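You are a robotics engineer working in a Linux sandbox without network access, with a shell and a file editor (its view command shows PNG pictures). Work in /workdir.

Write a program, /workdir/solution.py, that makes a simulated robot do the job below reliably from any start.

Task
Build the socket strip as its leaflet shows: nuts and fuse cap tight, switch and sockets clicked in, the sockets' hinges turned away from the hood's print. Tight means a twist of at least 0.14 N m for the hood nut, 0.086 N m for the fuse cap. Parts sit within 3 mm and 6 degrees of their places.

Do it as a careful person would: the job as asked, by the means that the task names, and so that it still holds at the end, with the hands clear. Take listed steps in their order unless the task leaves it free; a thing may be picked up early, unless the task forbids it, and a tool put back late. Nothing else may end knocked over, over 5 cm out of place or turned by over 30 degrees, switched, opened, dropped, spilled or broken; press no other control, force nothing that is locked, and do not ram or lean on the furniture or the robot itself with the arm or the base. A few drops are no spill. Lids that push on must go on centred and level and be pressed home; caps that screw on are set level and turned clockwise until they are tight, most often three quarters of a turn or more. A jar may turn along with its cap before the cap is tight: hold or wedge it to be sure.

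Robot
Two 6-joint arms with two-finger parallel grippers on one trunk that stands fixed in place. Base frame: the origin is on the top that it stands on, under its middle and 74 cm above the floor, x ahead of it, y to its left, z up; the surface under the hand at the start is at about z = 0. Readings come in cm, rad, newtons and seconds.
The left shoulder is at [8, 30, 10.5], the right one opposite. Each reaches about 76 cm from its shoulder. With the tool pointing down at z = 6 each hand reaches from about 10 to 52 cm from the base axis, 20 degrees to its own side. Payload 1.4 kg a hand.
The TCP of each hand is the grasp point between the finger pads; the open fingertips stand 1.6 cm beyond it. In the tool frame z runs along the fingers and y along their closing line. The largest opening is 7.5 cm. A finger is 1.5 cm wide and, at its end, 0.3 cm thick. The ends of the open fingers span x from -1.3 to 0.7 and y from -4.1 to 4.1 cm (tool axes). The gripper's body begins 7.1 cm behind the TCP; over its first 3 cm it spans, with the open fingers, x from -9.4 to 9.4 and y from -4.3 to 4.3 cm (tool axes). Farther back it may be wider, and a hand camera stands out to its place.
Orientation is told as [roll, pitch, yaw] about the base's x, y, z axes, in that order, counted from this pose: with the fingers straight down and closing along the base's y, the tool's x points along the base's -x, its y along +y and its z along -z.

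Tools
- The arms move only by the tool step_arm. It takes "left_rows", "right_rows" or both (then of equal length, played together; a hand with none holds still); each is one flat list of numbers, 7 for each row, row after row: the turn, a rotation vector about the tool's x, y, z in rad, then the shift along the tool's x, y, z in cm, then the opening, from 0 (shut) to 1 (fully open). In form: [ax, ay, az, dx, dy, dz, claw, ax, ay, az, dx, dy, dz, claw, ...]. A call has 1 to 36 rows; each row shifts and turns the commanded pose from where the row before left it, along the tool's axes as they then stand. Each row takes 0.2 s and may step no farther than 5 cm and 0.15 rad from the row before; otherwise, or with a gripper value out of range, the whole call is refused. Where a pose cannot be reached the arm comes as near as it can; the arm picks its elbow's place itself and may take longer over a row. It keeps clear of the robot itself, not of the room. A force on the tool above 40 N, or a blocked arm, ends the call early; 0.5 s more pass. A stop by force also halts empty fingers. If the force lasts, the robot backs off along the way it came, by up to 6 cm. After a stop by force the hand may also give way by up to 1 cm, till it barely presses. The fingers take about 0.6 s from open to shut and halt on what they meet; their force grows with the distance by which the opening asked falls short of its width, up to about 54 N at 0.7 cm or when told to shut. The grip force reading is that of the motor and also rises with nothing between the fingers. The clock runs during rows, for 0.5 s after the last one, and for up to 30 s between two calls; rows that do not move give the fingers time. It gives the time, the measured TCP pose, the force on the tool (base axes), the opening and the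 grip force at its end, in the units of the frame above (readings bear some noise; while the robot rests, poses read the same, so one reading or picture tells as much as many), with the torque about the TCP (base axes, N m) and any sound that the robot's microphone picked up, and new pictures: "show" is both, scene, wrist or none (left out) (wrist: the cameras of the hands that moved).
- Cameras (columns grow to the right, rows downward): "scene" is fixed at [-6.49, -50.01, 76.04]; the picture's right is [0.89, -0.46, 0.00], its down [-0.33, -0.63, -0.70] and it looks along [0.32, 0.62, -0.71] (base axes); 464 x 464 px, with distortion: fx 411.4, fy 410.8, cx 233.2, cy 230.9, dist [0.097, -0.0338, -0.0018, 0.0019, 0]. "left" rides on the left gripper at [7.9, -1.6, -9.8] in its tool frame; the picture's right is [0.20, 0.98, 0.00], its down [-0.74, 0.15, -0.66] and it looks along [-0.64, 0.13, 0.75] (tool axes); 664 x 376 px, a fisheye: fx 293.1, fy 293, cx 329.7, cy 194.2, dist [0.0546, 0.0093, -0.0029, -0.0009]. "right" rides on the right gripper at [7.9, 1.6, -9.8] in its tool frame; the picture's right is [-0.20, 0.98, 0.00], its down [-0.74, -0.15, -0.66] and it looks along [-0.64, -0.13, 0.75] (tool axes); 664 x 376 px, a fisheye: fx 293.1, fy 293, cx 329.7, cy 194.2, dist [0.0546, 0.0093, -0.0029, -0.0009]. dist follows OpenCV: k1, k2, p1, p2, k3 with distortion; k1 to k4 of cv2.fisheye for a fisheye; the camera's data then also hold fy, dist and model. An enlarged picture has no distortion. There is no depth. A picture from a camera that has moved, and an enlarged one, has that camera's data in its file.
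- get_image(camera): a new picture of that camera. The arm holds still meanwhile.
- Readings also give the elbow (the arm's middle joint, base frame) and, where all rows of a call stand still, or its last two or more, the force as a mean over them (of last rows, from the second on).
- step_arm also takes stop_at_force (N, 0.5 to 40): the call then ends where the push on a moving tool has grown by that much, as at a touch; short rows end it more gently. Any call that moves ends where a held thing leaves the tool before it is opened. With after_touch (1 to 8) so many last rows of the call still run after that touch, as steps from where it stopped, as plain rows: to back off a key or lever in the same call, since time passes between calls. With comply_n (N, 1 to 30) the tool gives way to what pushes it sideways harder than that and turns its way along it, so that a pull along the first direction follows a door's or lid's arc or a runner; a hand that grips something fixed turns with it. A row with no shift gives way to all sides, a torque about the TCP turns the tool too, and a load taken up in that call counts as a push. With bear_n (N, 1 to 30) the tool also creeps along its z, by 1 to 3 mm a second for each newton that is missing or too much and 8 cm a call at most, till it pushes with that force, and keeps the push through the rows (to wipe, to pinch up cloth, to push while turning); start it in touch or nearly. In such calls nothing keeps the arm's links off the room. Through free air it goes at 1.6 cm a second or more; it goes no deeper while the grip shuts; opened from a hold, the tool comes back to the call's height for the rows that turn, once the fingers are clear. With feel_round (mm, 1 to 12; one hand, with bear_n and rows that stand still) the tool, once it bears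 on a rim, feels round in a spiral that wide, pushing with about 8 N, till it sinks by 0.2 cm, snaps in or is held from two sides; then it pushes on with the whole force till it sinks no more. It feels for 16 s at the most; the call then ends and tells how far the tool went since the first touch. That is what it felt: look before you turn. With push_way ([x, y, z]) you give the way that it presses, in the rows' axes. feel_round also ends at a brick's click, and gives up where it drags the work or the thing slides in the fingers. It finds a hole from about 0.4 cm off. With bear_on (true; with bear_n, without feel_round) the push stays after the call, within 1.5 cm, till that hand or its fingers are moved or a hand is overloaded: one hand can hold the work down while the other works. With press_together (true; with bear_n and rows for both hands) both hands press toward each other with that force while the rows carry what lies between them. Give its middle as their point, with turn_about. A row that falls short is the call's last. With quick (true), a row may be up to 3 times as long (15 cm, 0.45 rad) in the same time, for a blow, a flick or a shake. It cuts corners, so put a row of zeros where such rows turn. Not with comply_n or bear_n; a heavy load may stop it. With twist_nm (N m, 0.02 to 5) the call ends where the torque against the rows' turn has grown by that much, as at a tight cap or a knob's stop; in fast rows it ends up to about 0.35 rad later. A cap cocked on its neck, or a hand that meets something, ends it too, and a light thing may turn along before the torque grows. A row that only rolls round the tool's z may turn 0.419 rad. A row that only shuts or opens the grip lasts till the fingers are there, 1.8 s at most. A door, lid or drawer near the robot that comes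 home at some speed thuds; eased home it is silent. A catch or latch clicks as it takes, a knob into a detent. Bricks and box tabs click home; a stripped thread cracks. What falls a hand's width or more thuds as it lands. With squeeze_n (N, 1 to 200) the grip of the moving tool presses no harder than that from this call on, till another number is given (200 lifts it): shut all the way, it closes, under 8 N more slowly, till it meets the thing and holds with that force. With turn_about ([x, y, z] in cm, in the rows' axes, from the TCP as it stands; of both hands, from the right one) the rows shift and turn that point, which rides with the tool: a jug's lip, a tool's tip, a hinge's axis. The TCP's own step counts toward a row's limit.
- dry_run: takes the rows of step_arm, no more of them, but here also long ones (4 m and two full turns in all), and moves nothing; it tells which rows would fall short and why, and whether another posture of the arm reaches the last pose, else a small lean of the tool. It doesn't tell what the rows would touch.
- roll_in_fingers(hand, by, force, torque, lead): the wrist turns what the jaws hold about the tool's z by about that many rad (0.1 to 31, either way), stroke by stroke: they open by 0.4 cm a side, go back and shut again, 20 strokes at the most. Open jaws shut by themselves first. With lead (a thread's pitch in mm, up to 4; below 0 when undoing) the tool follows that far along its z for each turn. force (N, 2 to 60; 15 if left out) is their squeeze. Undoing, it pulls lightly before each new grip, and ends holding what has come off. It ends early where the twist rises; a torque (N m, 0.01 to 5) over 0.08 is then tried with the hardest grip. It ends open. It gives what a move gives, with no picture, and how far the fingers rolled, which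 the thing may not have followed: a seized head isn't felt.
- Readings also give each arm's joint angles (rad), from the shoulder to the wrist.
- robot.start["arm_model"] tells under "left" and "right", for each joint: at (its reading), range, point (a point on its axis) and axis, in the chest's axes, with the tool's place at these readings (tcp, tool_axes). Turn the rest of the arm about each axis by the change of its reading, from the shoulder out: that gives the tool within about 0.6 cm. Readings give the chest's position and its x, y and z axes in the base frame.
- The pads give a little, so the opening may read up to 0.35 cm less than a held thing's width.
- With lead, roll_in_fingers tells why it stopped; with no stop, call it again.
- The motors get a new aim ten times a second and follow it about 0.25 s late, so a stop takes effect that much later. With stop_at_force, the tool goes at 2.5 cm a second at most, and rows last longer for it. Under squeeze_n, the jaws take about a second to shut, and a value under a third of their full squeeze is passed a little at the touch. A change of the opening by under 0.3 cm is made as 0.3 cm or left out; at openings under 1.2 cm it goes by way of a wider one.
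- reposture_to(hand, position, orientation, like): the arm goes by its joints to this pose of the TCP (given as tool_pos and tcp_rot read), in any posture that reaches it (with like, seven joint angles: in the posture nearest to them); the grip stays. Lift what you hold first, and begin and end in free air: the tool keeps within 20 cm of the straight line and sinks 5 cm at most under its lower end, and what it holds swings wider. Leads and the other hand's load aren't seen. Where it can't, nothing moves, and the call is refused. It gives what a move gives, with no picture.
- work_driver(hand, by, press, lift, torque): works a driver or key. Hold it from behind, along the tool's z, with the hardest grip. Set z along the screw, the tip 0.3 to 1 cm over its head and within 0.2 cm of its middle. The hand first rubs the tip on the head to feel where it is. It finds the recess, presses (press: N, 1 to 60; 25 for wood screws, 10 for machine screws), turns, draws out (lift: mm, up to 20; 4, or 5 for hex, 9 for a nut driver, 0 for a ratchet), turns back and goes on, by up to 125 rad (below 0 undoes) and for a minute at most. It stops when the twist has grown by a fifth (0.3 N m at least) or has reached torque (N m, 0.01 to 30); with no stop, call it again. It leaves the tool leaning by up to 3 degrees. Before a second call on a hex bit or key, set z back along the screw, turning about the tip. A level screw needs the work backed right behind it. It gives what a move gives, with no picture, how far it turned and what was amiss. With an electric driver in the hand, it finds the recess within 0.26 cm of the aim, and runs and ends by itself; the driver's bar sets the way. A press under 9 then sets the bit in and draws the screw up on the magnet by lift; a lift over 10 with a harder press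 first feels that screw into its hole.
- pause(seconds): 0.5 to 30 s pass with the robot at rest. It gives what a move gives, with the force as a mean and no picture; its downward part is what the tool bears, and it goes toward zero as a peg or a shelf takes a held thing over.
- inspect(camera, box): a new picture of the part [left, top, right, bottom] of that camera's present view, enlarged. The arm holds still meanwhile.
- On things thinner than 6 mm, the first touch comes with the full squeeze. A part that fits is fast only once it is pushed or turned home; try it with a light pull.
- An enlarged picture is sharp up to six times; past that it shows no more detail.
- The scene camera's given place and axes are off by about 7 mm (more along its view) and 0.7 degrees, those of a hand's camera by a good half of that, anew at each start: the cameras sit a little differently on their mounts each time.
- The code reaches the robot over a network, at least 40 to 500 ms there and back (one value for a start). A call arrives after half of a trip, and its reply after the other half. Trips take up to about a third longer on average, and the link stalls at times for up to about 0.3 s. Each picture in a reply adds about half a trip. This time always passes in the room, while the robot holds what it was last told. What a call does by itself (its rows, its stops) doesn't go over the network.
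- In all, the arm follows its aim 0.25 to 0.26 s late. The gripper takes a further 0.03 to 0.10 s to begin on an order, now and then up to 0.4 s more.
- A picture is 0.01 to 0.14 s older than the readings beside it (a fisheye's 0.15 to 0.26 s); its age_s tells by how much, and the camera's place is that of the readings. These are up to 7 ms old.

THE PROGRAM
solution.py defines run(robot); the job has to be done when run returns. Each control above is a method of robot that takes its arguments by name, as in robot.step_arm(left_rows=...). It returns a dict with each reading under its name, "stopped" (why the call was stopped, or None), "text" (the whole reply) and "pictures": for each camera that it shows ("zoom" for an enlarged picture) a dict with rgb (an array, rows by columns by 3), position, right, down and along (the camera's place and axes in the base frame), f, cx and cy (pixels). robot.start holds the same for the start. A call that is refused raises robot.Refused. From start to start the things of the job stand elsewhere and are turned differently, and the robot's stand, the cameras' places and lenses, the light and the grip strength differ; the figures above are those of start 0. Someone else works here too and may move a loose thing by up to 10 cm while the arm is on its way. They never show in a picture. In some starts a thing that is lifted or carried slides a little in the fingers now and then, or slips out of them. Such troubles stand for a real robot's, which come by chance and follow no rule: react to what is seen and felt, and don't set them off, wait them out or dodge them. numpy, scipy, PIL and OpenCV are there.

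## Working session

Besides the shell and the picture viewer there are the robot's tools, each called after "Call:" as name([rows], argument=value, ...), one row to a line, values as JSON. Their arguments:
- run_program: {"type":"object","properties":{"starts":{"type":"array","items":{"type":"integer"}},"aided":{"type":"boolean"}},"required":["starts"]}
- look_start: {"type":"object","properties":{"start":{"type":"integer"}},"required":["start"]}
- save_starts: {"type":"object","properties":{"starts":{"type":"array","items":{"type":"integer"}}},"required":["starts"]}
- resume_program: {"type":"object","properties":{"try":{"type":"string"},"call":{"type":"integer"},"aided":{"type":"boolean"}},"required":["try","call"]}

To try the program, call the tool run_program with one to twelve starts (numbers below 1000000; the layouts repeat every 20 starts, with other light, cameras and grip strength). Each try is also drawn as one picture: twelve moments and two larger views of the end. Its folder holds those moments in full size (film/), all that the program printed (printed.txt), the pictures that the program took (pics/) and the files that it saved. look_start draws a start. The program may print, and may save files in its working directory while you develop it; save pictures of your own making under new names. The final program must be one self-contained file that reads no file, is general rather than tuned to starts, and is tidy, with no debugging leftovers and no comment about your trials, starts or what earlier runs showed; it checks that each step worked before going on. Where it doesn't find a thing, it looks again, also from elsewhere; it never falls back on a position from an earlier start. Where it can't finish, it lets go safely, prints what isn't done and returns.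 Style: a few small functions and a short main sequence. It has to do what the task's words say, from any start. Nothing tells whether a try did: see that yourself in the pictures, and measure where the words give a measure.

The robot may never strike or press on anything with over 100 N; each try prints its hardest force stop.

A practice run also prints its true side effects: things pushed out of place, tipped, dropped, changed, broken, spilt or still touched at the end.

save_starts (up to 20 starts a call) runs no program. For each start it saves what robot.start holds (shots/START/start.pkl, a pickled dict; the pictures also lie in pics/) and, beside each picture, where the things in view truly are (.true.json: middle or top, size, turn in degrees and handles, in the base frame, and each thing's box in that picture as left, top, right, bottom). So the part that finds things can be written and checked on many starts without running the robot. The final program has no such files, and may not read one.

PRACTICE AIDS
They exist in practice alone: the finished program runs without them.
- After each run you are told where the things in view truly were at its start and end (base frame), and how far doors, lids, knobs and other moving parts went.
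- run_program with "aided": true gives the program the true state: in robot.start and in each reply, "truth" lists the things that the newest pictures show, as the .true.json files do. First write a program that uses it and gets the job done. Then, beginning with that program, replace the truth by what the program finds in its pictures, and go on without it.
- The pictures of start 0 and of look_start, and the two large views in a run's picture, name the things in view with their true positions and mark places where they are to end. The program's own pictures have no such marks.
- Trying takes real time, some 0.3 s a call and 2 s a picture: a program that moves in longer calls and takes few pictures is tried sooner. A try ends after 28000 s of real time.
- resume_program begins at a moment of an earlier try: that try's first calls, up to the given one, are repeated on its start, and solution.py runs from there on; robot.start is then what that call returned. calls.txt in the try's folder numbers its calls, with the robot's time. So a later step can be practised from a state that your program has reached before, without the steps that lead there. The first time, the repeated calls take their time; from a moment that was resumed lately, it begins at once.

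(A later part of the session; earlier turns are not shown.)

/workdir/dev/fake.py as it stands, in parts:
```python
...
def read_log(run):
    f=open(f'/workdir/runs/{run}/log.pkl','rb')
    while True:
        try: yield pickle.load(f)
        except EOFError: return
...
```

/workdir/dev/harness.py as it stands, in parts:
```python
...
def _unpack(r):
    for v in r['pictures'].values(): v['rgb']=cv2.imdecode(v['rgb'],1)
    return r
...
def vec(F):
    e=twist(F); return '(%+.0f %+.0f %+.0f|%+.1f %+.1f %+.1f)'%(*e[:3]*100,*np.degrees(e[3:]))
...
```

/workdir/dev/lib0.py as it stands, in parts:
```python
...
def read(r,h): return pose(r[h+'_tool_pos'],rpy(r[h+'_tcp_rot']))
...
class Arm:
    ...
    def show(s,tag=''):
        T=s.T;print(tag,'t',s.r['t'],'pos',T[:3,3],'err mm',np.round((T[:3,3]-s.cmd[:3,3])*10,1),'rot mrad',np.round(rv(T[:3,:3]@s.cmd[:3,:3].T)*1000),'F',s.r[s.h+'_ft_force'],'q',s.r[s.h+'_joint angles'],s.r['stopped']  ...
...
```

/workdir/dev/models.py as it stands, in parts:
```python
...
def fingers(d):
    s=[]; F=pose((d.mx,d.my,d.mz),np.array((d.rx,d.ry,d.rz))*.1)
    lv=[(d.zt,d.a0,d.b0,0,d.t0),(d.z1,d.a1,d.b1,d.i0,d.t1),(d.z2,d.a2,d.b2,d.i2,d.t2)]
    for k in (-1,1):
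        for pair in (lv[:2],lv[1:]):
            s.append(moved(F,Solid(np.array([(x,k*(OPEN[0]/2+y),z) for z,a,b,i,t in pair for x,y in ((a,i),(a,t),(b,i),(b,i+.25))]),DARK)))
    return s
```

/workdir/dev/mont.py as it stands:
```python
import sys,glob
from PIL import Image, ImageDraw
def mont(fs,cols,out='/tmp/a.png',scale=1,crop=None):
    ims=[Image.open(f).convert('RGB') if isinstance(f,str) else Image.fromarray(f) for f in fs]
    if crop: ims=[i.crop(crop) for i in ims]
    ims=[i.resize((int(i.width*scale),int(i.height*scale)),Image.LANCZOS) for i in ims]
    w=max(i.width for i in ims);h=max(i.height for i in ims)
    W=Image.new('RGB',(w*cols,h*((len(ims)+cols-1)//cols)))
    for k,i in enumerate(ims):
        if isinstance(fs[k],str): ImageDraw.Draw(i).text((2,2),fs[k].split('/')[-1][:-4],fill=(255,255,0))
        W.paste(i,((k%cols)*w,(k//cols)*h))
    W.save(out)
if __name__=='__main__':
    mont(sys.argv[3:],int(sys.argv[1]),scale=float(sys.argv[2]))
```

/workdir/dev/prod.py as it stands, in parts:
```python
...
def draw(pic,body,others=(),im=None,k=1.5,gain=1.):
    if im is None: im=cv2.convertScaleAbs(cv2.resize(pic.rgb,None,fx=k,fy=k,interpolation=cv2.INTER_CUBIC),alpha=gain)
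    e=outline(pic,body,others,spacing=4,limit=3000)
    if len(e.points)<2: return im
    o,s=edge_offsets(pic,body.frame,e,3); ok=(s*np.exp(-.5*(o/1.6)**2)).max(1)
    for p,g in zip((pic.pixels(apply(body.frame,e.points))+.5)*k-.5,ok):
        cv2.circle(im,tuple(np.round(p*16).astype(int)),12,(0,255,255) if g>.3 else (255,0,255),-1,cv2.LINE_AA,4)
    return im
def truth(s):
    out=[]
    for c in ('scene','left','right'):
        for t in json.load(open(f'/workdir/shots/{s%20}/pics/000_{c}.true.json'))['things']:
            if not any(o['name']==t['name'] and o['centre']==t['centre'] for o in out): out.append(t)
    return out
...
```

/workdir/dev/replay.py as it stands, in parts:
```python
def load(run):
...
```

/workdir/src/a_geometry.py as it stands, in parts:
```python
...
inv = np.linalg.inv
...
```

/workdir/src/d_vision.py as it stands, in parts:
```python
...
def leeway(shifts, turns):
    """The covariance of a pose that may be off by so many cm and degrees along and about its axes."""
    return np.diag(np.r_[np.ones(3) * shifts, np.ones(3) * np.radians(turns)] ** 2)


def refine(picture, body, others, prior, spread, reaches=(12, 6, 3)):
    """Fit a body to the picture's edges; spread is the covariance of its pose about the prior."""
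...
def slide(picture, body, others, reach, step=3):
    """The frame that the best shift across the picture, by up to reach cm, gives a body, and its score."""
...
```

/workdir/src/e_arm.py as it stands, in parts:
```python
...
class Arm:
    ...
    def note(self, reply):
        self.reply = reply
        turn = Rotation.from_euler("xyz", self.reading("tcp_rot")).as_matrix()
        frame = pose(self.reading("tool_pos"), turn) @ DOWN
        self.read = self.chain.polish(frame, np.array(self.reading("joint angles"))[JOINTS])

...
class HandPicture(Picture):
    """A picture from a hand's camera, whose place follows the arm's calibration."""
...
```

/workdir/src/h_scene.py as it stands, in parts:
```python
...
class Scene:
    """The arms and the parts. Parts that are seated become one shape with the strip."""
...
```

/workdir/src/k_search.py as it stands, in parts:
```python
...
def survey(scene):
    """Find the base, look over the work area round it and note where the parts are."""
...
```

View /tmp/a.png

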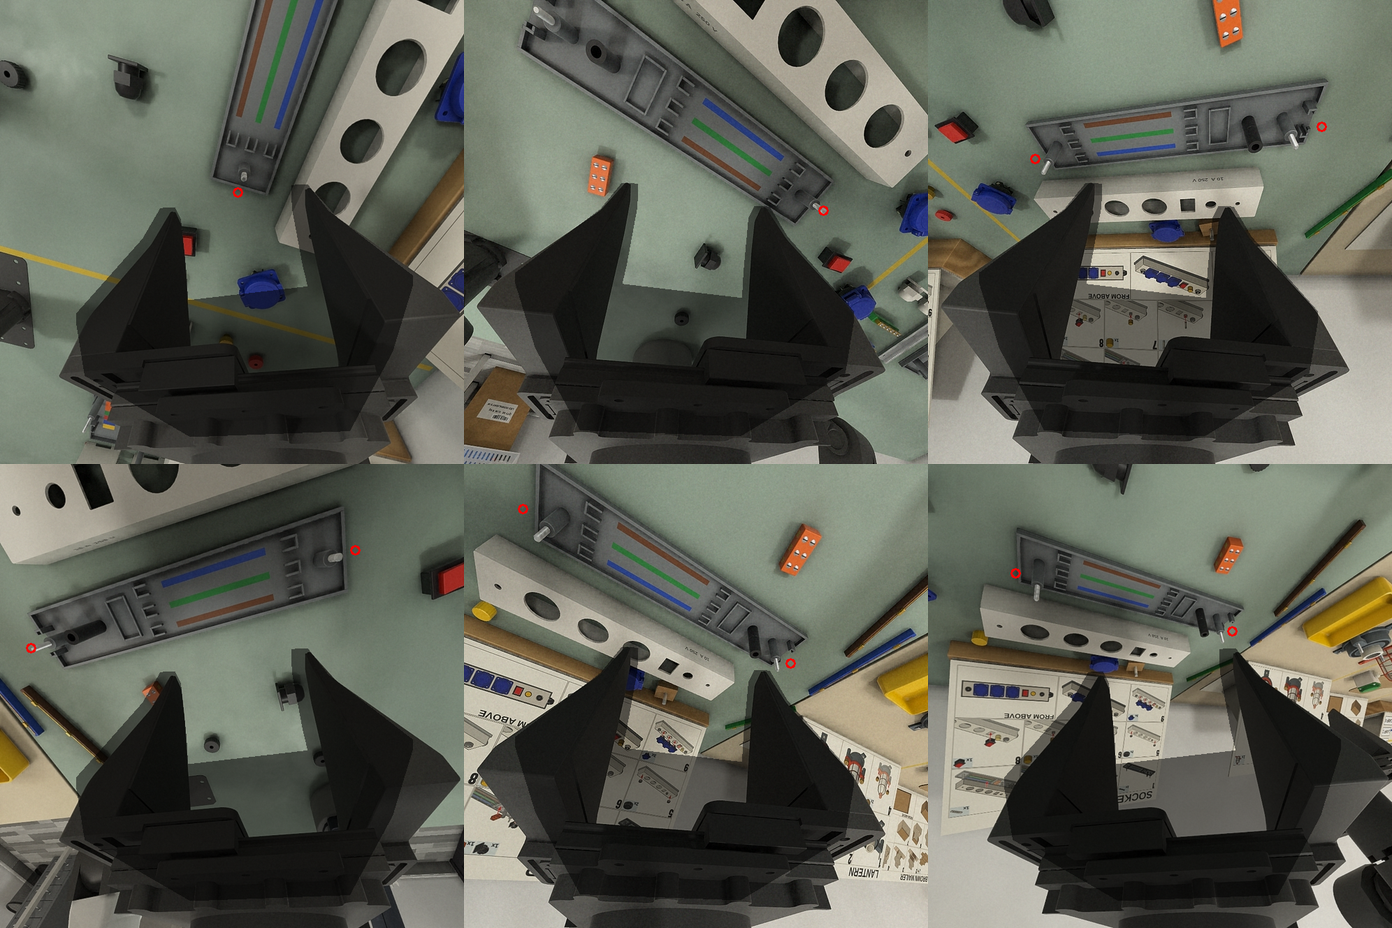

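View /tmp/b.png

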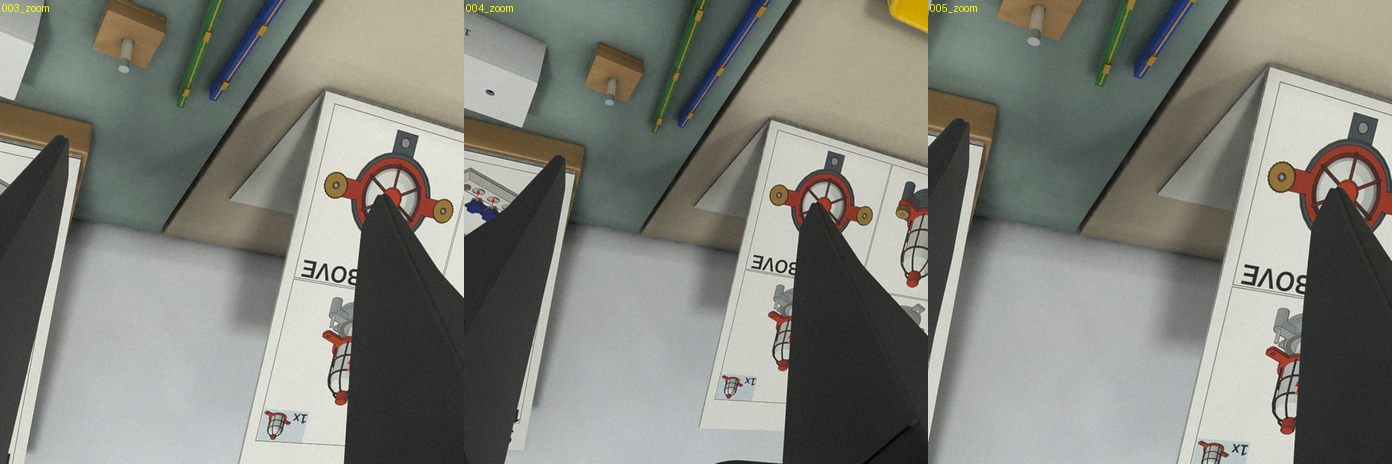

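```bash
cd /workdir; head -150 runs/036_start124/res.txt
```

```text
[3 4s] fingers left True (+25 -1 +61|+0.4 -0.1 -0.1)
[6 8s] fingers right True (-29 +51 -35|+0.1 +0.0 +0.1)
[6 8s] SEARCH base
[12 18s] place base (31.8 21.7 0.0|-102)
[52 91s] place base (31.8 21.8 0.0|-102)
[52 91s] workplace (54.8 21.6 0.0|0)
[52 91s] place hood (44.7 21.3 0.0|-89)
[52 91s] place socket (15.5 3.4 0.0|178)
[52 91s] place socket (40.3 -8.1 0.0|73)
[52 91s] place socket (24.6 -0.1 0.0|77)
[52 91s] place switch (9.7 44.0 0.0|-172)
[52 91s] place block (52.3 25.9 0.0|116)
[52 91s] place cap (53.7 13.1 0.0|-2)
[52 91s] place holder (41.0 45.1 0.0|-1)
[52 91s] place brown bar (27.8 44.8 0.0|176)
[52 91s] place green bar (53.1 39.9 0.0|88)
[52 91s] place blue bar (28.3 40.8 0.0|2)
[52 91s] place nut (19.3 -7.6 0.0|1)
[52 91s] place gland (49.0 44.7 0.0|21)
[52 91s] workplace (54.5 21.5 0.0|0)
[52 91s] SEARCH nut
[122 239s] place nut (50.0 1.4 0.0|-4)
[122 239s] ==== CHECKPOINT brown bar
[125 246s] pick brown bar (27.6 44.7 0.0|176) left cost 4.3 yaw 180 tilt 0 lean 0 to (28.9 18.1 0.9|77)
[130 254s]    grip off (+2 -2 -13|+0.4 -0.4 -0.3) w 0.49
[132 259s]   sight (+12 -68 +152|-0.8 -1.5 +0.2) base [-0.3  0.1] w 0.49
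[136 273s]   seating (-13 -3 +41|-4.6 +2.8 +0.0) base [0. 0.]
[141 288s]   seating (-2 -2 +1|-4.8 +2.4 -0.6) base [0.1 0.2]
[146 302s]   seating (+3 -2 +10|-4.8 +1.1 -0.3) base [0.1 0.2]
[147 305s] ==== CHECKPOINT green bar
[151 316s] pick green bar (52.9 40.0 0.0|87) left cost 8.9 yaw 0 tilt 0 lean 8 to (30.8 18.3 0.9|-103)
[155 321s]    grip off (+14 +8 -31|+2.8 -0.6 -0.3) w 0.49
[157 329s]   sight (-14 -1 +148|-0.3 +1.6 +0.9) base [0.1 0. ] w 0.49
[161 344s]   seating (+22 +8 +30|+2.3 -2.5 -0.0) base [0.1 0.1]
[166 359s]   seating (+0 +9 -2|+2.7 -0.2 -0.1) base [0.2 0.1]
[167 362s] ==== CHECKPOINT blue bar
[170 368s] pick blue bar (28.4 40.5 0.0|1) left cost 4.3 yaw 0 tilt 0 lean 0 to (33.0 18.0 0.9|-103)
[174 373s]    grip off (+31 +1 +4|-0.0 -0.1 -0.2) w 0.49
[176 379s]   sight (-22 +19 +180|+0.4 -0.1 +1.1) base [-0.1 -0.2] w 0.49
[180 393s]   seating (+22 +15 +42|+2.5 -3.6 +0.5) base [ 0. -0.]
[185 408s]   seating (-1 +11 +3|+2.1 -0.5 +0.1) base [-0.1  0.1]
[186 411s] ==== CHECKPOINT gland
[189 416s] pick gland (49.0 44.6 0.0|20) left cost 2.6 yaw 0 tilt 0 lean 0 to (35.4 37.1 2.1|-104)
[194 424s]    grip off (-2 +0 -15|-0.1 +0.9 -0.1) w 2.62
[196 430s]   sight (+20 -4 +261|+0.2 +0.3 +0.7) base [0.  0.2] w 2.62
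[198 440s]     peck +4 +21 +107 F1
[199 440s]   sight (+1 -0 +107|-0.3 +0.4 +0.4) base [ 0.1 -0. ] w 2.62
[200 444s]     peck +1 +9 +61 F1
[201 447s]     peck +4 +8 +2 F0
[205 452s]   seating (+4 +1 -8|-0.1 -1.8 +0.5) base [ 0.  -0.1]
[205 452s] ==== CHECKPOINT block
[208 461s] pick block (52.5 25.7 0.0|115) left cost 9.4 yaw 270 tilt 20 lean 8 to (37.0 8.5 0.0|90)
[213 470s]    grip off (+1 -13 -2|+0.8 +1.7 -1.4) w 1.73
[221 485s] pick block (37.0 8.4 0.0|90) left cost 1.1 yaw 180 tilt 0 lean 0 to (33.6 28.5 0.8|76)
[226 493s]    grip off (-6 -3 -7|-0.2 +2.4 +0.3) w 3.7
[228 496s]   sight (-29 +2 +146|+0.1 +0.2 -0.0) base [0.1 0. ] w 3.7
[230 506s]     peck -11 +5 -4 F1
[231 506s]   sight (-5 -6 -2|-0.1 -1.4 -0.4) base [-0.  0.] w 3.7
[235 511s]   seating (-0 -3 +2|-0.2 +0.1 -0.6) base [-0. -0.]
[235 511s] ==== CHECKPOINT hood
[238 520s] pick hood (44.8 21.6 0.0|-89) left cost 0.9 yaw 180 tilt 0 lean 0 to (32.1 22.5 2.2|-104)
[242 526s]    grip off (+6 +0 -8|-0.0 -0.2 -0.2) w 5.97
[244 530s]   sight (+1 -783 +625|-0.8 +0.0 -0.0) base [-0.   0.1] w 5.97
[247 539s]     peck -6 +6 +117 F1
[248 542s]     peck -14 +8 +110 F4
[249 546s]     peck -10 +13 +108 F3
[250 549s]     peck -13 +0 +105 F4
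[251 553s]     peck +12 +22 +76 F1
[252 556s]     peck +33 +23 +60 F3
[253 559s]     peck +28 +24 +62 F4
[254 563s]     peck +28 +25 +59 F4
[255 566s]     peck +17 +21 +35 F3
[256 569s]     peck +15 +21 +34 F5
[257 573s]     peck +12 +17 +33 F5
[258 576s]     peck +21 +11 +35 F6
[259 580s]     peck +23 +13 +34 F5
[260 583s]     peck +0 +9 +35 F4
[261 586s]     peck +47 +2 +3 F1
[264 591s] ==== CHECKPOINT nut
[267 596s] SEARCH nut
[270 599s] place nut (19.9 -7.8 0.0|-1)
[270 599s]    ELSEWHERE nut (19.4 -7.7 0.0|1) -> (19.9 -7.8 0.0|-1)
[273 603s] pick nut (19.1 -7.5 0.0|4) left cost 0.9 yaw 30 tilt 0 lean 0 to (35.1 34.8 5.8|76)
[279 613s]    grip off (+32 +28 -37|-0.4 +1.3 -0.1) w 1.99
[281 617s] FAILURE the strip is not where it was
[281 617s] SEARCH strip
[400 912s] place strip (32.2 22.2 0.0|-104)
[402 918s]   sight (-42 -32 +292|-1.7 +1.2 -0.6) base [-0.   0.1] w 1.99
[403 923s]     peck +3 -17 +121 F1
[404 926s]     peck +7 -21 +149 F4
[405 930s]     peck -6 -8 +144 F4
[406 933s]     peck +4 -33 +146 F4
[407 936s]     peck +17 -8 +147 F4
[408 940s]     peck -2 -24 +150 F3
[409 943s]     peck +16 -20 +149 F2
[410 946s]     peck -7 +2 +149 F4
[412 948s] FAILURE the strip is not where it was
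[412 948s] SEARCH strip
[572 1320s] FAILURE the strip is not to be seen
[572 1320s] SEARCH strip
[643 1482s] place strip (33.6 27.1 0.0|-104)
[645 1487s] FAILURE the strip is not where it was
[645 1487s] SEARCH strip
[805 1881s] FAILURE the strip is not to be seen
[805 1881s] SEARCH strip
[966 2284s] FAILURE the strip is not to be seen
[966 2284s] SEARCH strip
[1128 2682s] FAILURE the strip is not to be seen
[1128 2682s] SEARCH strip
[1193 2828s] place strip (33.6 27.3 0.0|-104)
[1195 2832s] FAILURE the strip is not where it was
[1195 2832s] SEARCH strip
[1231 2897s] place strip (31.9 22.0 0.0|-104)
[1233 2903s]   sight (-18 -16 +279|-1.3 +0.8 -0.7) base [0.  0.1] w 1.99
[1234 2908s]     peck -1 -11 +99 F0
[1235 2911s]     peck -2 -24 +68 F2
[1239 2915s] FAILURE the nut is not to be seen at its seat
[1239 2915s] FAILURE the nut could not be fitted
[1240 2921s] END cpu 785
```

```bash
cd /workdir; cat > /tmp/t2.py <<'E'
exec(open('/workdir/dev/survey.py').read())
run='036_start136'
log=read_log(run); start=_unpack(next(log))
class R: pass
R.start=start; scene=Scene(R); A=scene.arms[0]; ims=[]
for n,nm,k,r in log:
    r=_unpack(r)
    if 'left_tool_pos' in r: A.note(r)
    if nm=='inspect':
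        p=HandPicture(A,r['pictures']['zoom']); f=p.fingers._replace(blind=False)
        ims.append(draw(p,f,k=1))
        for reach in (1.3,2,3):
            sc,frame=slide(p,f,[],reach); fit=refine(p,f._replace(frame=frame),[],frame,leeway(.6,.3),(20,12,6,3))
            print(n,reach,sc,vec(inv(f.frame)@frame),vec(inv(f.frame)@fit.frame),fit.quality,fit.count)
        ims.append(draw(p,f._replace(frame=fit.frame),k=1))
mont(ims,4,scale=.55)
E
python3 /tmp/t2.py
```

```text
3 1.3 0.6415021632434188 (+26 +6 +21|-0.0 +0.0 -0.0) (+24 +4 +37|-0.1 +0.2 -0.0) 0.3778178705717942 280
3 2 0.6415021632434188 (+26 +6 +21|-0.0 +0.0 -0.0) (+24 +4 +37|-0.1 +0.2 -0.0) 0.3778178705717942 280
3 3 0.6415021632434188 (+26 +6 +21|-0.0 +0.0 -0.0) (+24 +4 +37|-0.1 +0.2 -0.0) 0.3778178705717942 280
4 1.3 0.5583166630791823 (+26 +8 +21|-0.0 +0.0 -0.0) (+25 +2 +32|+0.0 +0.4 -0.1) 0.353609901349361 417
4 2 0.5583166630791823 (+26 +8 +21|-0.0 +0.0 -0.0) (+25 +2 +32|+0.0 +0.4 -0.1) 0.353609901349361 417
4 3 0.5583166630791823 (+26 +8 +21|-0.0 +0.0 -0.0) (+25 +2 +32|+0.0 +0.4 -0.1) 0.353609901349361 417
5 1.3 0.5819704809854197 (+29 +3 +24|-0.0 +0.0 -0.0) (+29 +4 +43|+0.1 -0.3 +0.1) 0.38188195137730674 248
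5 2 0.5819704809854197 (+29 +3 +24|-0.0 +0.0 -0.0) (+29 +4 +43|+0.1 -0.3 +0.1) 0.38188195137730674 248
5 3 0.5819704809854197 (+29 +3 +24|-0.0 +0.0 -0.0) (+29 +4 +43|+0.1 -0.3 +0.1) 0.38188195137730674 248
```

View /tmp/a.png

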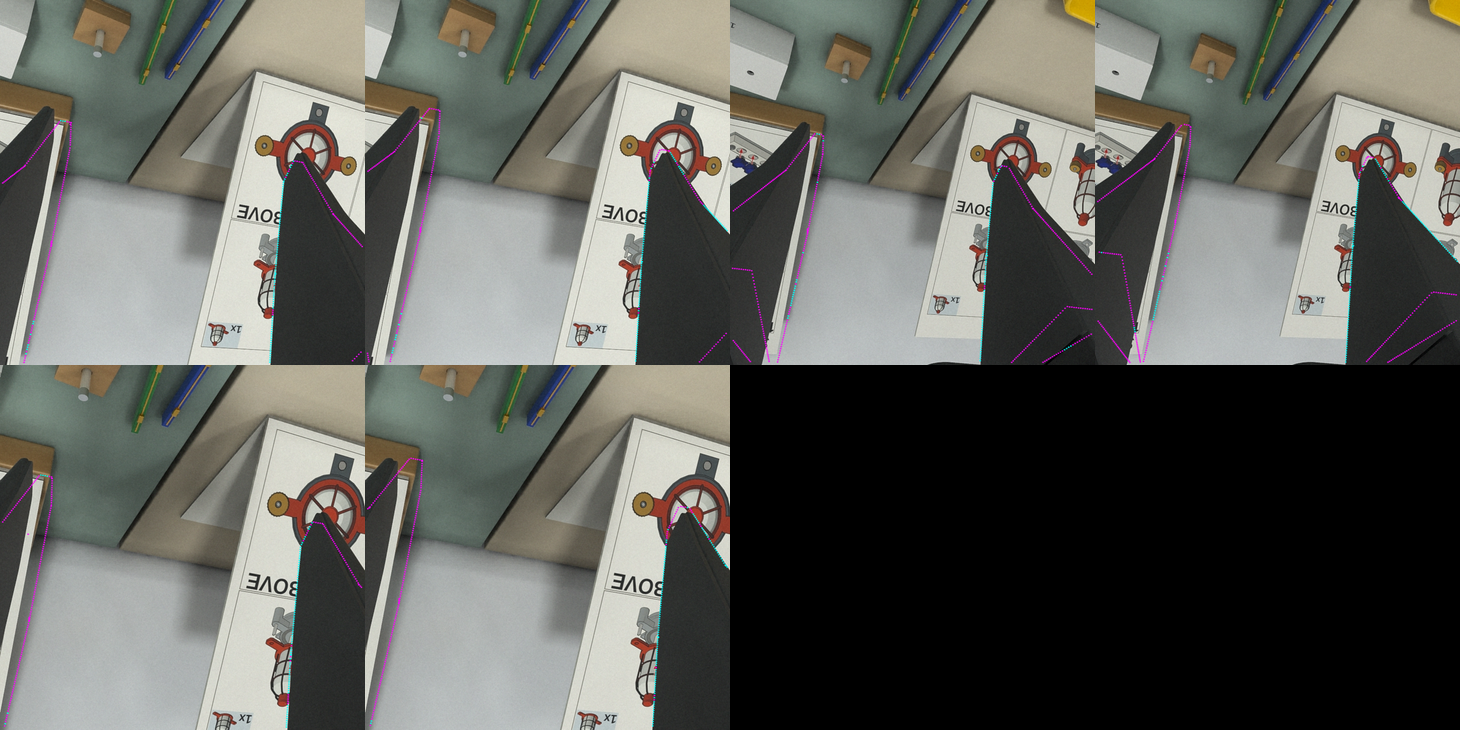

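```bash
cd /workdir; awk -F'[][]' '$2>=262 && $2<=300' runs/036_start124/trace.txt | cut -c1-200; awk -F'[][]' '$2>=398 && $2<=413' runs/036_start124/trace.txt | cut -c1-200|grep -v step_arm;  awk -F'[][]' '$2>=1230' runs/036_start124/trace.txt | cut -c1-200|grep -v step_arm; cd runs/036_start124; python3 ../../dev/mont.py 3 0.75 fit0281.jpg fit0402.jpg fit0412.jpg fit1233.jpg fit1239.jpg fit0267.jpg
```

```text
[262] step_arm {'left_rows': 1} t 587.3 [32.12, 22.34, 3.53] F [-0.7, 0.1, -0.4] w 5.97 
[263] step_arm {'left_rows': 1} t 588.5 [32.13, 22.36, 3.53] F [0.1, -0.2, 0.1] w 7.47 
[264] step_arm {'left_rows': 10} t 591.3 [32.18, 22.34, 6.22] F [1.5, 0.5, -0.7] w 7.47 
[264] RES ==== CHECKPOINT nut
[265] dry_run {'left_rows': 16} t None None F None w None every row is in reach
[266] step_arm {'left_rows': 16} t 595.5 [20.03, -6.89, 3.57] F [0.5, -0.2, 0.6] w 3.57 
[267]   fit nut q=0.39 n=192 d=[-0.11  0.06  0.31] [-1.2  1.8  0.5]
[267]   spot nut q=0.39 n=190 (19.2 -7.6 0.3|-4)
[267] RES SEARCH nut
[268] dry_run {'left_rows': 9} t None None F None w None every row is in reach
[269] step_arm {'left_rows': 10} t 599.1 [21.91, -3.4, 14.55] F [1.3, -1.3, 0.0] w 7.47 
[270]   spot nut q=0.59 n=35 (19.3 -7.6 0.1|0)
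[270] RES place nut (19.9 -7.8 0.0|-1)
[270] RES    ELSEWHERE nut (19.4 -7.7 0.0|1) -> (19.9 -7.8 0.0|-1)
[271] dry_run {'left_rows': 10} t None None F None w None every row is in reach
[272] step_arm {'left_rows': 10} t 602.6 [20.48, -7.1, 3.68] F [0.4, 0.5, 1.6] w 3.57 
[273]   fit nut q=0.38 n=198 d=[-0.81  0.12  0.26] [-1.7  0.3  2.8]
[273]   spot nut q=0.40 n=197 (19.2 -7.6 0.2|3)
[273]   fit nut q=0.40 n=199 d=[-0.02 -0.01  0.25] [-1.7  0.3  0.9]
[273] RES pick nut (19.1 -7.5 0.0|4) left cost 0.9 yaw 30 tilt 0 lean 0 to (35.1 34.8 5.8|76)
[274] step_arm {'left_rows': 1} t 604.2 [19.68, -6.72, 2.02] F [1.7, -1.8, 0.2] w 3.55 
[275] step_arm {'left_rows': 9} t 606.8 [19.79, -6.89, 1.96] F [1.5, -1.1, 0.7] w 3.57 
[276] step_arm {'left_rows': 9} t 609.3 [19.75, -6.93, 1.95] F [0.7, -1.0, 0.1] w 3.57 
[277] step_arm {'left_rows': 1, 'squeeze_n': 45} t 610.7 [19.83, -6.89, 1.95] F [-0.1, 0.4, -0.2] w 1.99 
[278] step_arm {'left_rows': 8} t 613.0 [19.87, -6.75, 8.61] F [-0.8, 0.6, -2.6] w 1.99 
[279]   fit nut q=0.48 n=175 d=[ 0.45  0.36 -0.42] [-0.4  1.3 -0.1]
[279] RES    grip off (+32 +28 -37|-0.4 +1.3 -0.1) w 1.99
[280] step_arm {'left_rows': 15} t 617.2 [35.41, 34.21, 8.74] F [3.5, -0.3, 1.1] w 1.99 
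[281]   fit strip q=0.57 n=406 d=[-0.35 -0.43 -0.26] [-1.9  0.6  0.2]
[281] RES FAILURE the strip is not where it was
[281] RES SEARCH strip
[282] dry_run {'left_rows': 5} t None None F None w None every row is in reach
[283] step_arm {'left_rows': 6} t 620.4 [30.57, 26.25, 15.26] F [2.6, 1.7, 2.5] w 1.99 
[284]   spot strip q=0.87 n=275 (31.8 22.2 0.0|-104)
[285] dry_run {'left_rows': 23} t None None F None w None every row is in reach
[286] step_arm {'left_rows': 24} t 627.4 [26.77, 25.92, 18.69] F [-2.2, 1.7, -2.9] w 1.99 
[287]   spot strip q=0.68 n=351 (31.9 22.2 0.0|-104)
[288] dry_run {'left_rows': 8} t None None F None w None every row is in reach
[289] step_arm {'left_rows': 9} t 631.4 [25.66, 22.05, 18.73] F [-1.7, 0.1, -1.2] w 1.99 
[290]   spot strip q=0.68 n=340 (31.9 22.1 0.0|-104)
[291] dry_run {'left_rows': 20} t None None F None w None every row is in reach
[292] step_arm {'left_rows': 21} t 637.8 [28.82, 20.33, 15.15] F [1.4, -0.7, 1.9] w 1.99 
[293]   spot strip q=0.69 n=207 (31.3 19.3 0.0|76)
[294] dry_run {'left_rows': 5} t None None F None w None every row is in reach
[295] step_arm {'left_rows': 6} t 643.0 [27.68, 18.89, 15.11] F [1.8, -0.7, 2.6] w 1.99 
[296]   spot strip q=0.66 n=213 (31.3 19.2 0.2|76)
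[297] dry_run {'left_rows': 23} t None None F None w None every row is in reach
[298] step_arm {'left_rows': 24} t 651.3 [27.96, 7.57, 18.91] F [-2.8, 3.3, -3.5] w 1.99 
[299]   spot strip q=0.62 n=355 (32.4 22.1 -0.2|-103)
[300] dry_run {'left_rows': 14} t None None F None w None every row is in reach
[398] dry_run {'left_rows': 8} t None None F None w None every row is in reach
[400]   spot strip q=0.71 n=340 (31.9 22.2 0.0|-104)
[400] RES place strip (32.2 22.2 0.0|-104)
[402]   fit strip q=0.59 n=397 d=[-0.32 -0.42 -0.3 ] [-1.6  0.6 -0. ]
[402]   fit nut q=0.54 n=130 d=[ 0.06  0.04 -0.07] [-0.1  0.5 -0.1]
[402] RES   sight (-42 -32 +292|-1.7 +1.2 -0.6) base [-0.   0.1] w 1.99
[403] RES     peck +3 -17 +121 F1
[404] RES     peck +7 -21 +149 F4
[405] RES     peck -6 -8 +144 F4
[406] RES     peck +4 -33 +146 F4
[407] RES     peck +17 -8 +147 F4
[408] RES     peck -2 -24 +150 F3
[409] RES     peck +16 -20 +149 F2
[410] RES     peck -7 +2 +149 F4
[412]   fit strip q=0.52 n=401 d=[ 0.1  -0.04 -0.  ] [-0.5  0.2 -0.4]
[412] RES FAILURE the strip is not where it was
[412] RES SEARCH strip
[413] dry_run {'left_rows': 5} t None None F None w None every row is in reach
[1231]   spot strip q=0.70 n=352 (32.1 21.7 -0.0|-104)
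[1231] RES place strip (31.9 22.0 0.0|-104)
[1233]   fit strip q=0.56 n=402 d=[-0.17 -0.3  -0.2 ] [-1.4  0.4 -0. ]
[1233]   fit nut q=0.54 n=128 d=[ 0.03  0.02 -0.04] [-0.2  0.5 -0.1]
[1233] RES   sight (-18 -16 +279|-1.3 +0.8 -0.7) base [0.  0.1] w 1.99
[1234] RES     peck -1 -11 +99 F0
[1235] RES     peck -2 -24 +68 F2
[1239]   fit strip q=0.53 n=390 d=[0.18 0.03 0.17] [ 0.5 -0.2 -0.2]
[1239]   fit nut q=0.09 n=93 d=[-0.06 -0.25 -0.27] [ 0.4 -0.8 -0.1]
[1239]   fit nut q=0.05 n=127 d=[ 0.03 -0.15 -0.07] [0.6 0.7 0.2]
[1239] RES FAILURE the nut is not to be seen at its seat
[1239] RES FAILURE the nut could not be fitted
[1240] RES END cpu 785
```

View /tmp/a.png

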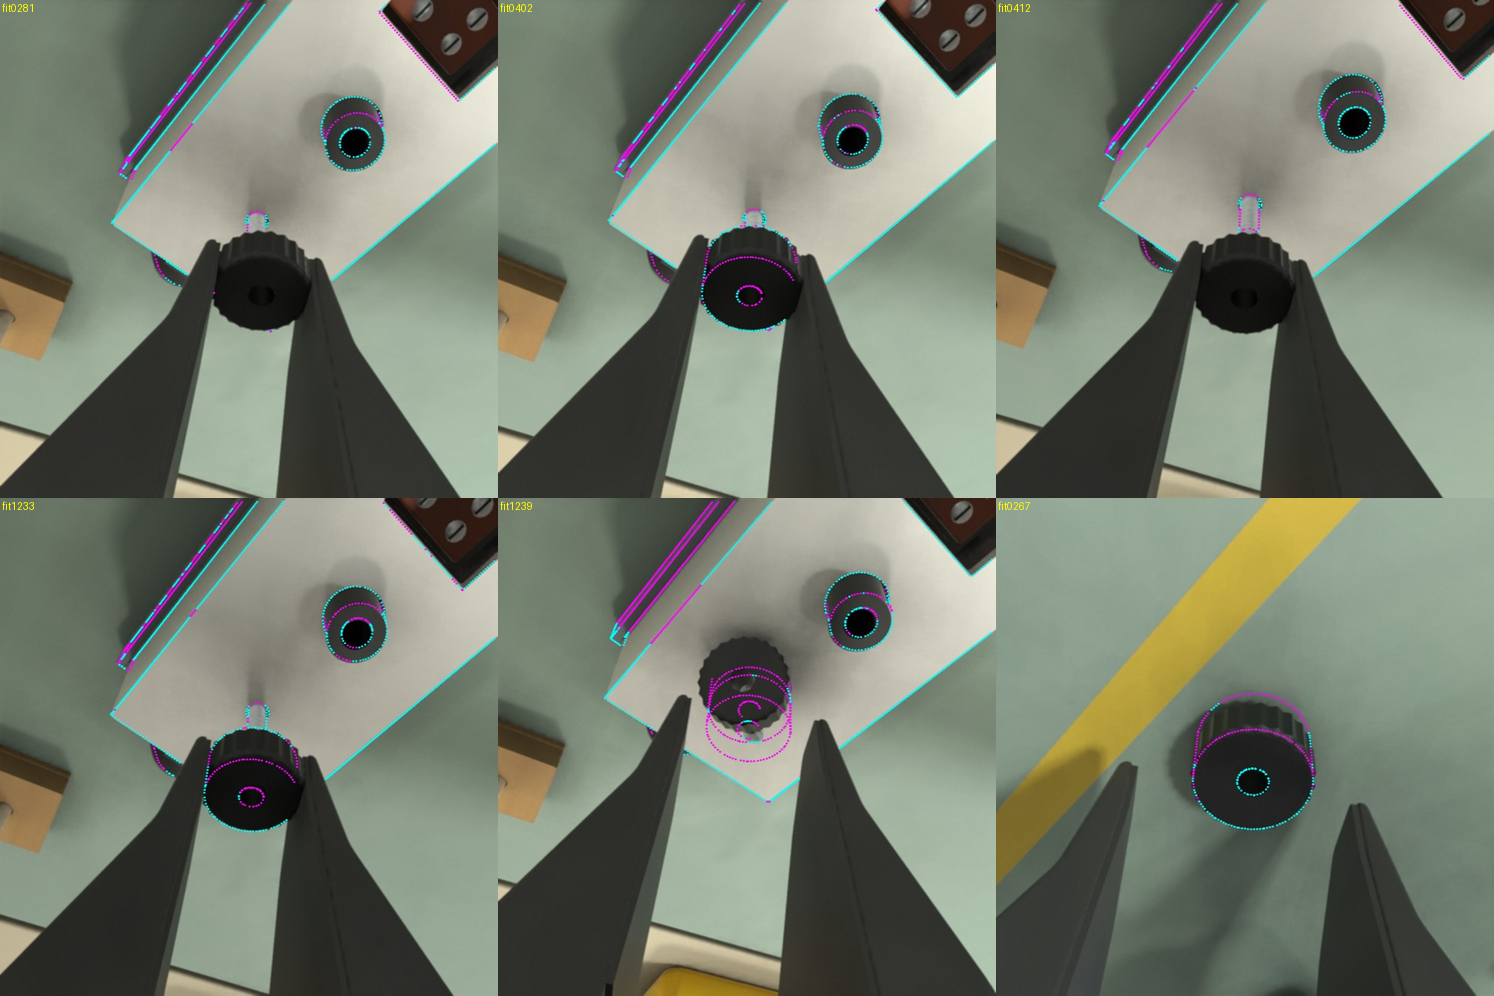

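```bash
cd /workdir; export OMP_NUM_THREADS=1; cat > /tmp/t3.py <<'E'
exec(open('/workdir/dev/prod.py').read())
for t in truth(4): print(t['name'],t['size'],t['centre'],t.get('yaw'),{k:v for k,v in t.items() if k not in('name','size','centre','yaw','box')})
L=pickle.load(open('runs/007_start1/log.pkl','rb'))
print(type(L), len(L), type(L[0]) if isinstance(L,list) else L.keys())
E
python3 /tmp/t3.py; ls runs/007_start1/pics | grep png | tr '\n' ' '
```

```text
strip base [32.3, 6.7, 5.8] [31.8, 21.9, 2.9] -103.0 {'tilt': 0, 'foot_top_z': [0.0, 5.8]}
brown bus bar [15.6, 0.6, 1.4] [28.2, 44.5, 0.7] -4.0 {'tilt': 0, 'foot_top_z': [0.0, 1.4]}
green bus bar [15.6, 0.6, 1.4] [53.3, 39.6, 0.7] -93.0 {'tilt': 0, 'foot_top_z': [0.0, 1.4]}
blue bus bar [15.6, 0.6, 1.4] [28.6, 40.4, 0.7] 1.0 {'tilt': 0, 'foot_top_z': [0.0, 1.4]}
terminal block [1.8, 3.8, 1.5] [52.4, 25.7, 0.8] -65.0 {'tilt': 0, 'foot_top_z': [0.0, 1.5]}
strip gland [2.8, 2.9, 2.4] [48.0, 43.9, 1.2] -70.0 {'tilt': 0, 'foot_top_z': [0.0, 2.4]}
strip hood [31.6, 6.0, 3.8] [44.7, 21.4, 1.9] -89.0 {'tilt': 0, 'foot_top_z': [0.0, 3.8]}
cartridge fuse [0.6, 0.6, 3.2] [41.0, 44.7, 2.0] -91.0 {'tilt': 0, 'foot_top_z': [0.4, 3.6]}
hood nut [2.2, 2.1, 1.2] [19.3, -7.3, 0.6] -107.0 {'tilt': 0, 'foot_top_z': [0.0, 1.2]}
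hood nut [2.2, 2.1, 1.2] [49.8, 1.3, 0.6] 76.0 {'tilt': 0, 'foot_top_z': [0.0, 1.2]}
snap-in socket [5.0, 5.2, 3.7] [24.6, 0.0, 1.8] 76.0 {'tilt': 0, 'foot_top_z': [0.0, 3.7]}
snap-in socket [5.0, 5.2, 3.7] [15.8, 3.5, 1.8] 177.0 {'tilt': 0, 'foot_top_z': [0.0, 3.7]}
snap-in socket [5.0, 5.2, 3.7] [40.1, -8.3, 1.8] 71.0 {'tilt': 0, 'foot_top_z': [0.0, 3.7]}
rocker switch [2.5, 3.3, 2.7] [10.0, 43.6, 1.4] -172.0 {'tilt': 0, 'foot_top_z': [0.0, 2.7]}
fuse cap [2.0, 1.9, 1.6] [53.6, 12.9, 0.8] -38.0 {'tilt': 0, 'foot_top_z': [0.0, 1.6]}
rail nut [2.2, 2.1, 1.7] [40.3, -20.5, 0.9] -90.0 {'tilt': 0, 'foot_top_z': [0.0, 1.7]}
<class 'dict'> 2 dict_keys(['log', 'start'])
000_left.png 000_right.png 000_scene.png 002_zoom.png 005_zoom.png 007_zoom.png 010_zoom.png 012_zoom.png 015_zoom.png 017_zoom.png 020_zoom.png 022_zoom.png 025_zoom.png 027_zoom.png 030_zoom.png 032_zoom.png 035_zoom.png 037_zoom.png 040_zoom.png 042_zoom.png 045_zoom.png 047_zoom.png 050_zoom.png 052_zoom.png 055_zoom.png 057_zoom.png 060_zoom.png 062_zoom.png 065_zoom.png 068_zoom.png 070_zoom.png 072_zoom.png 075_zoom.png 077_zoom.png 080_zoom.png 084_zoom.png 086_zoom.png 089_zoom.png 091_zoom.png 094_zoom.png 096_zoom.png 098_zoom.png 100_zoom.png 103_zoom.png 105_zoom.png 107_zoom.png 110_zoom.png 112_zoom.png 114_zoom.png 117_zoom.png 119_zoom.png 
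```

```bash
cd /workdir; python3 dev/mont.py 3 0.75 runs/007_start1/pics/{065,068,070,072}_zoom.png runs/036_start124/pics/{267,279}_zoom.png; python3 - <<'E'
import cv2,numpy as np
a=cv2.imread('/tmp/a.png'); cv2.imwrite('/tmp/a.png',(255*(a/255.)**.6).astype('uint8'))
E
```

```text
Traceback (most recent call last):
  File "/workdir/dev/mont.py", line 14, in <module>
    mont(sys.argv[3:],int(sys.argv[1]),scale=float(sys.argv[2]))
    ~~~~^^^^^^^^^^^^^^^^^^^^^^^^^^^^^^^^^^^^^^^^^^^^^^^^^^^^^^^^
  File "/workdir/dev/mont.py", line 4, in mont
    ims=[Image.open(f).convert('RGB') if isinstance(f,str) else Image.fromarray(f) for f in fs]
         ~~~~~~~~~~^^^
FileNotFoundError: [Errno 2] No such file or directory: 'runs/036_start124/pics/279_zoom.png'
```

View /tmp/a.png

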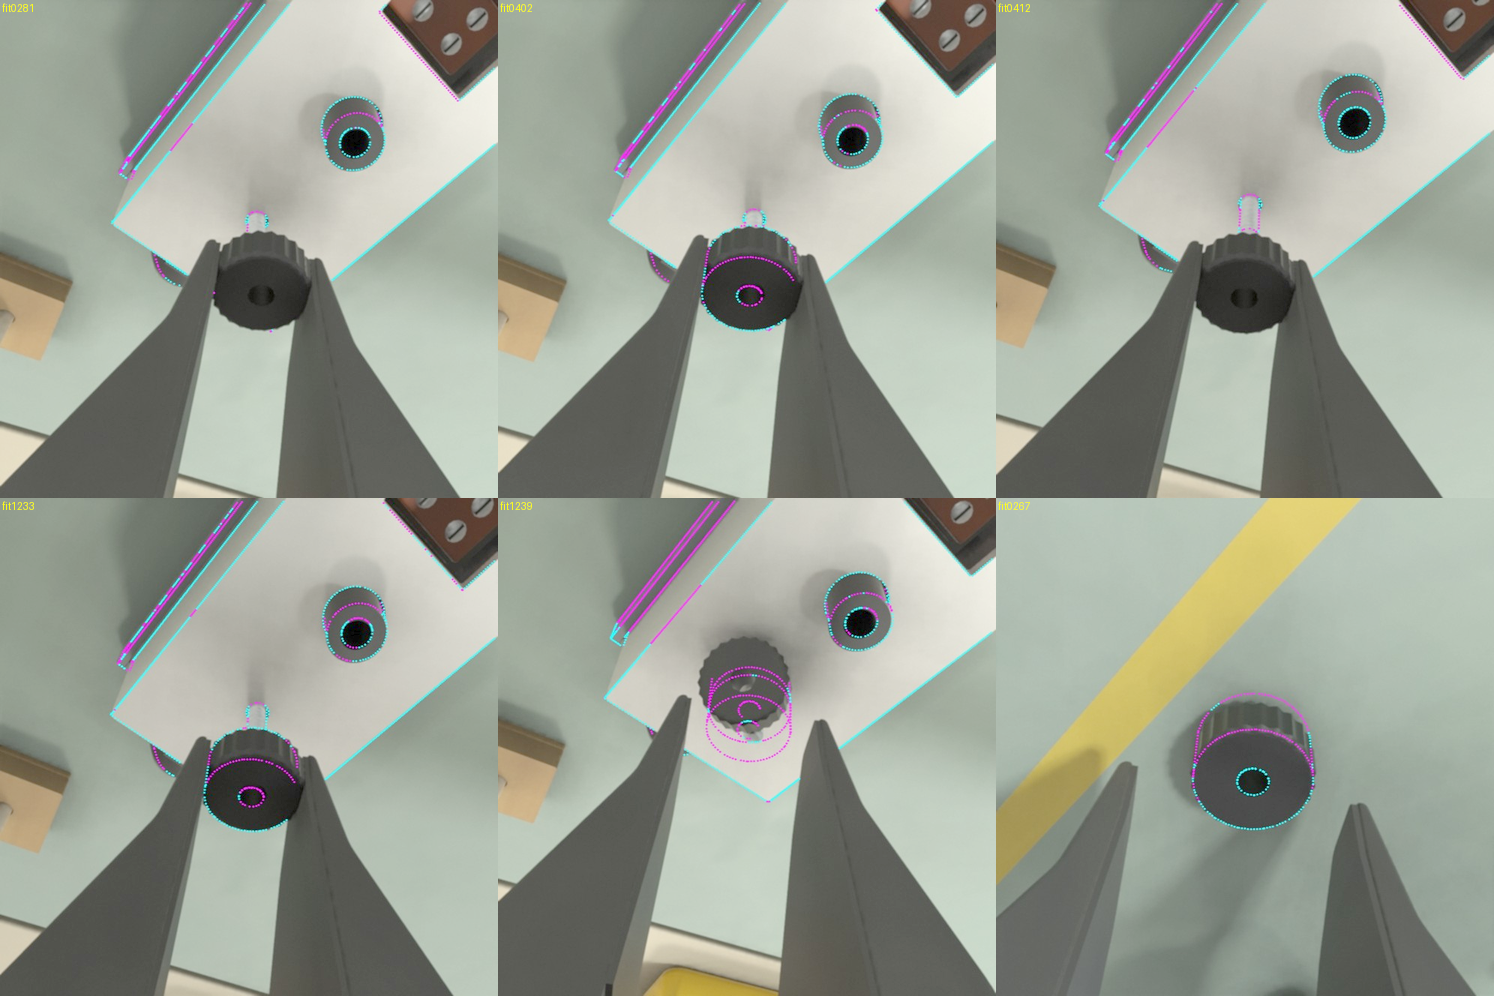

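```bash
cd /workdir; cat > dev/show.py <<'E'
# python3 dev/show.py run cols scale gamma n n n ... : pictures of a run's log
exec(open('/workdir/dev/survey.py').read())
run,cols,scale,gamma,*ns=sys.argv[1:]; ns=[int(n) for n in ns]; log=read_log(run); next(log); ims={}
for n,nm,k,r in log:
    if n in ns: ims[n]=(255*(_unpack(r)['pictures']['zoom']['rgb']/255.)**float(gamma)).astype('uint8'); cv2.putText(ims[n],str(n),(4,20),0,.7,(255,255,0),2)
    if n>=max(ns): break
mont([ims[n] for n in ns],int(cols),scale=float(scale))
E
python3 dev/mont.py 4 0.55 runs/007_start1/pics/{065,068,070,072}_zoom.png; python3 - <<'E'
import cv2,numpy as np
a=cv2.imread('/tmp/a.png'); cv2.imwrite('/tmp/b.png',(255*(a/255.)**.6).astype('uint8'))
E
ls runs/036_start124/film; python3 dev/show.py 036_start124 3 .75 .55 267 279 1239
```

```text
00_0s.png
01_55s.png
02_148s.png
03_246s.png
04_400s.png
05_627s.png
06_973s.png
07_1206s.png
08_1490s.png
09_1837s.png
10_2516s.png
11_2921s.png
```

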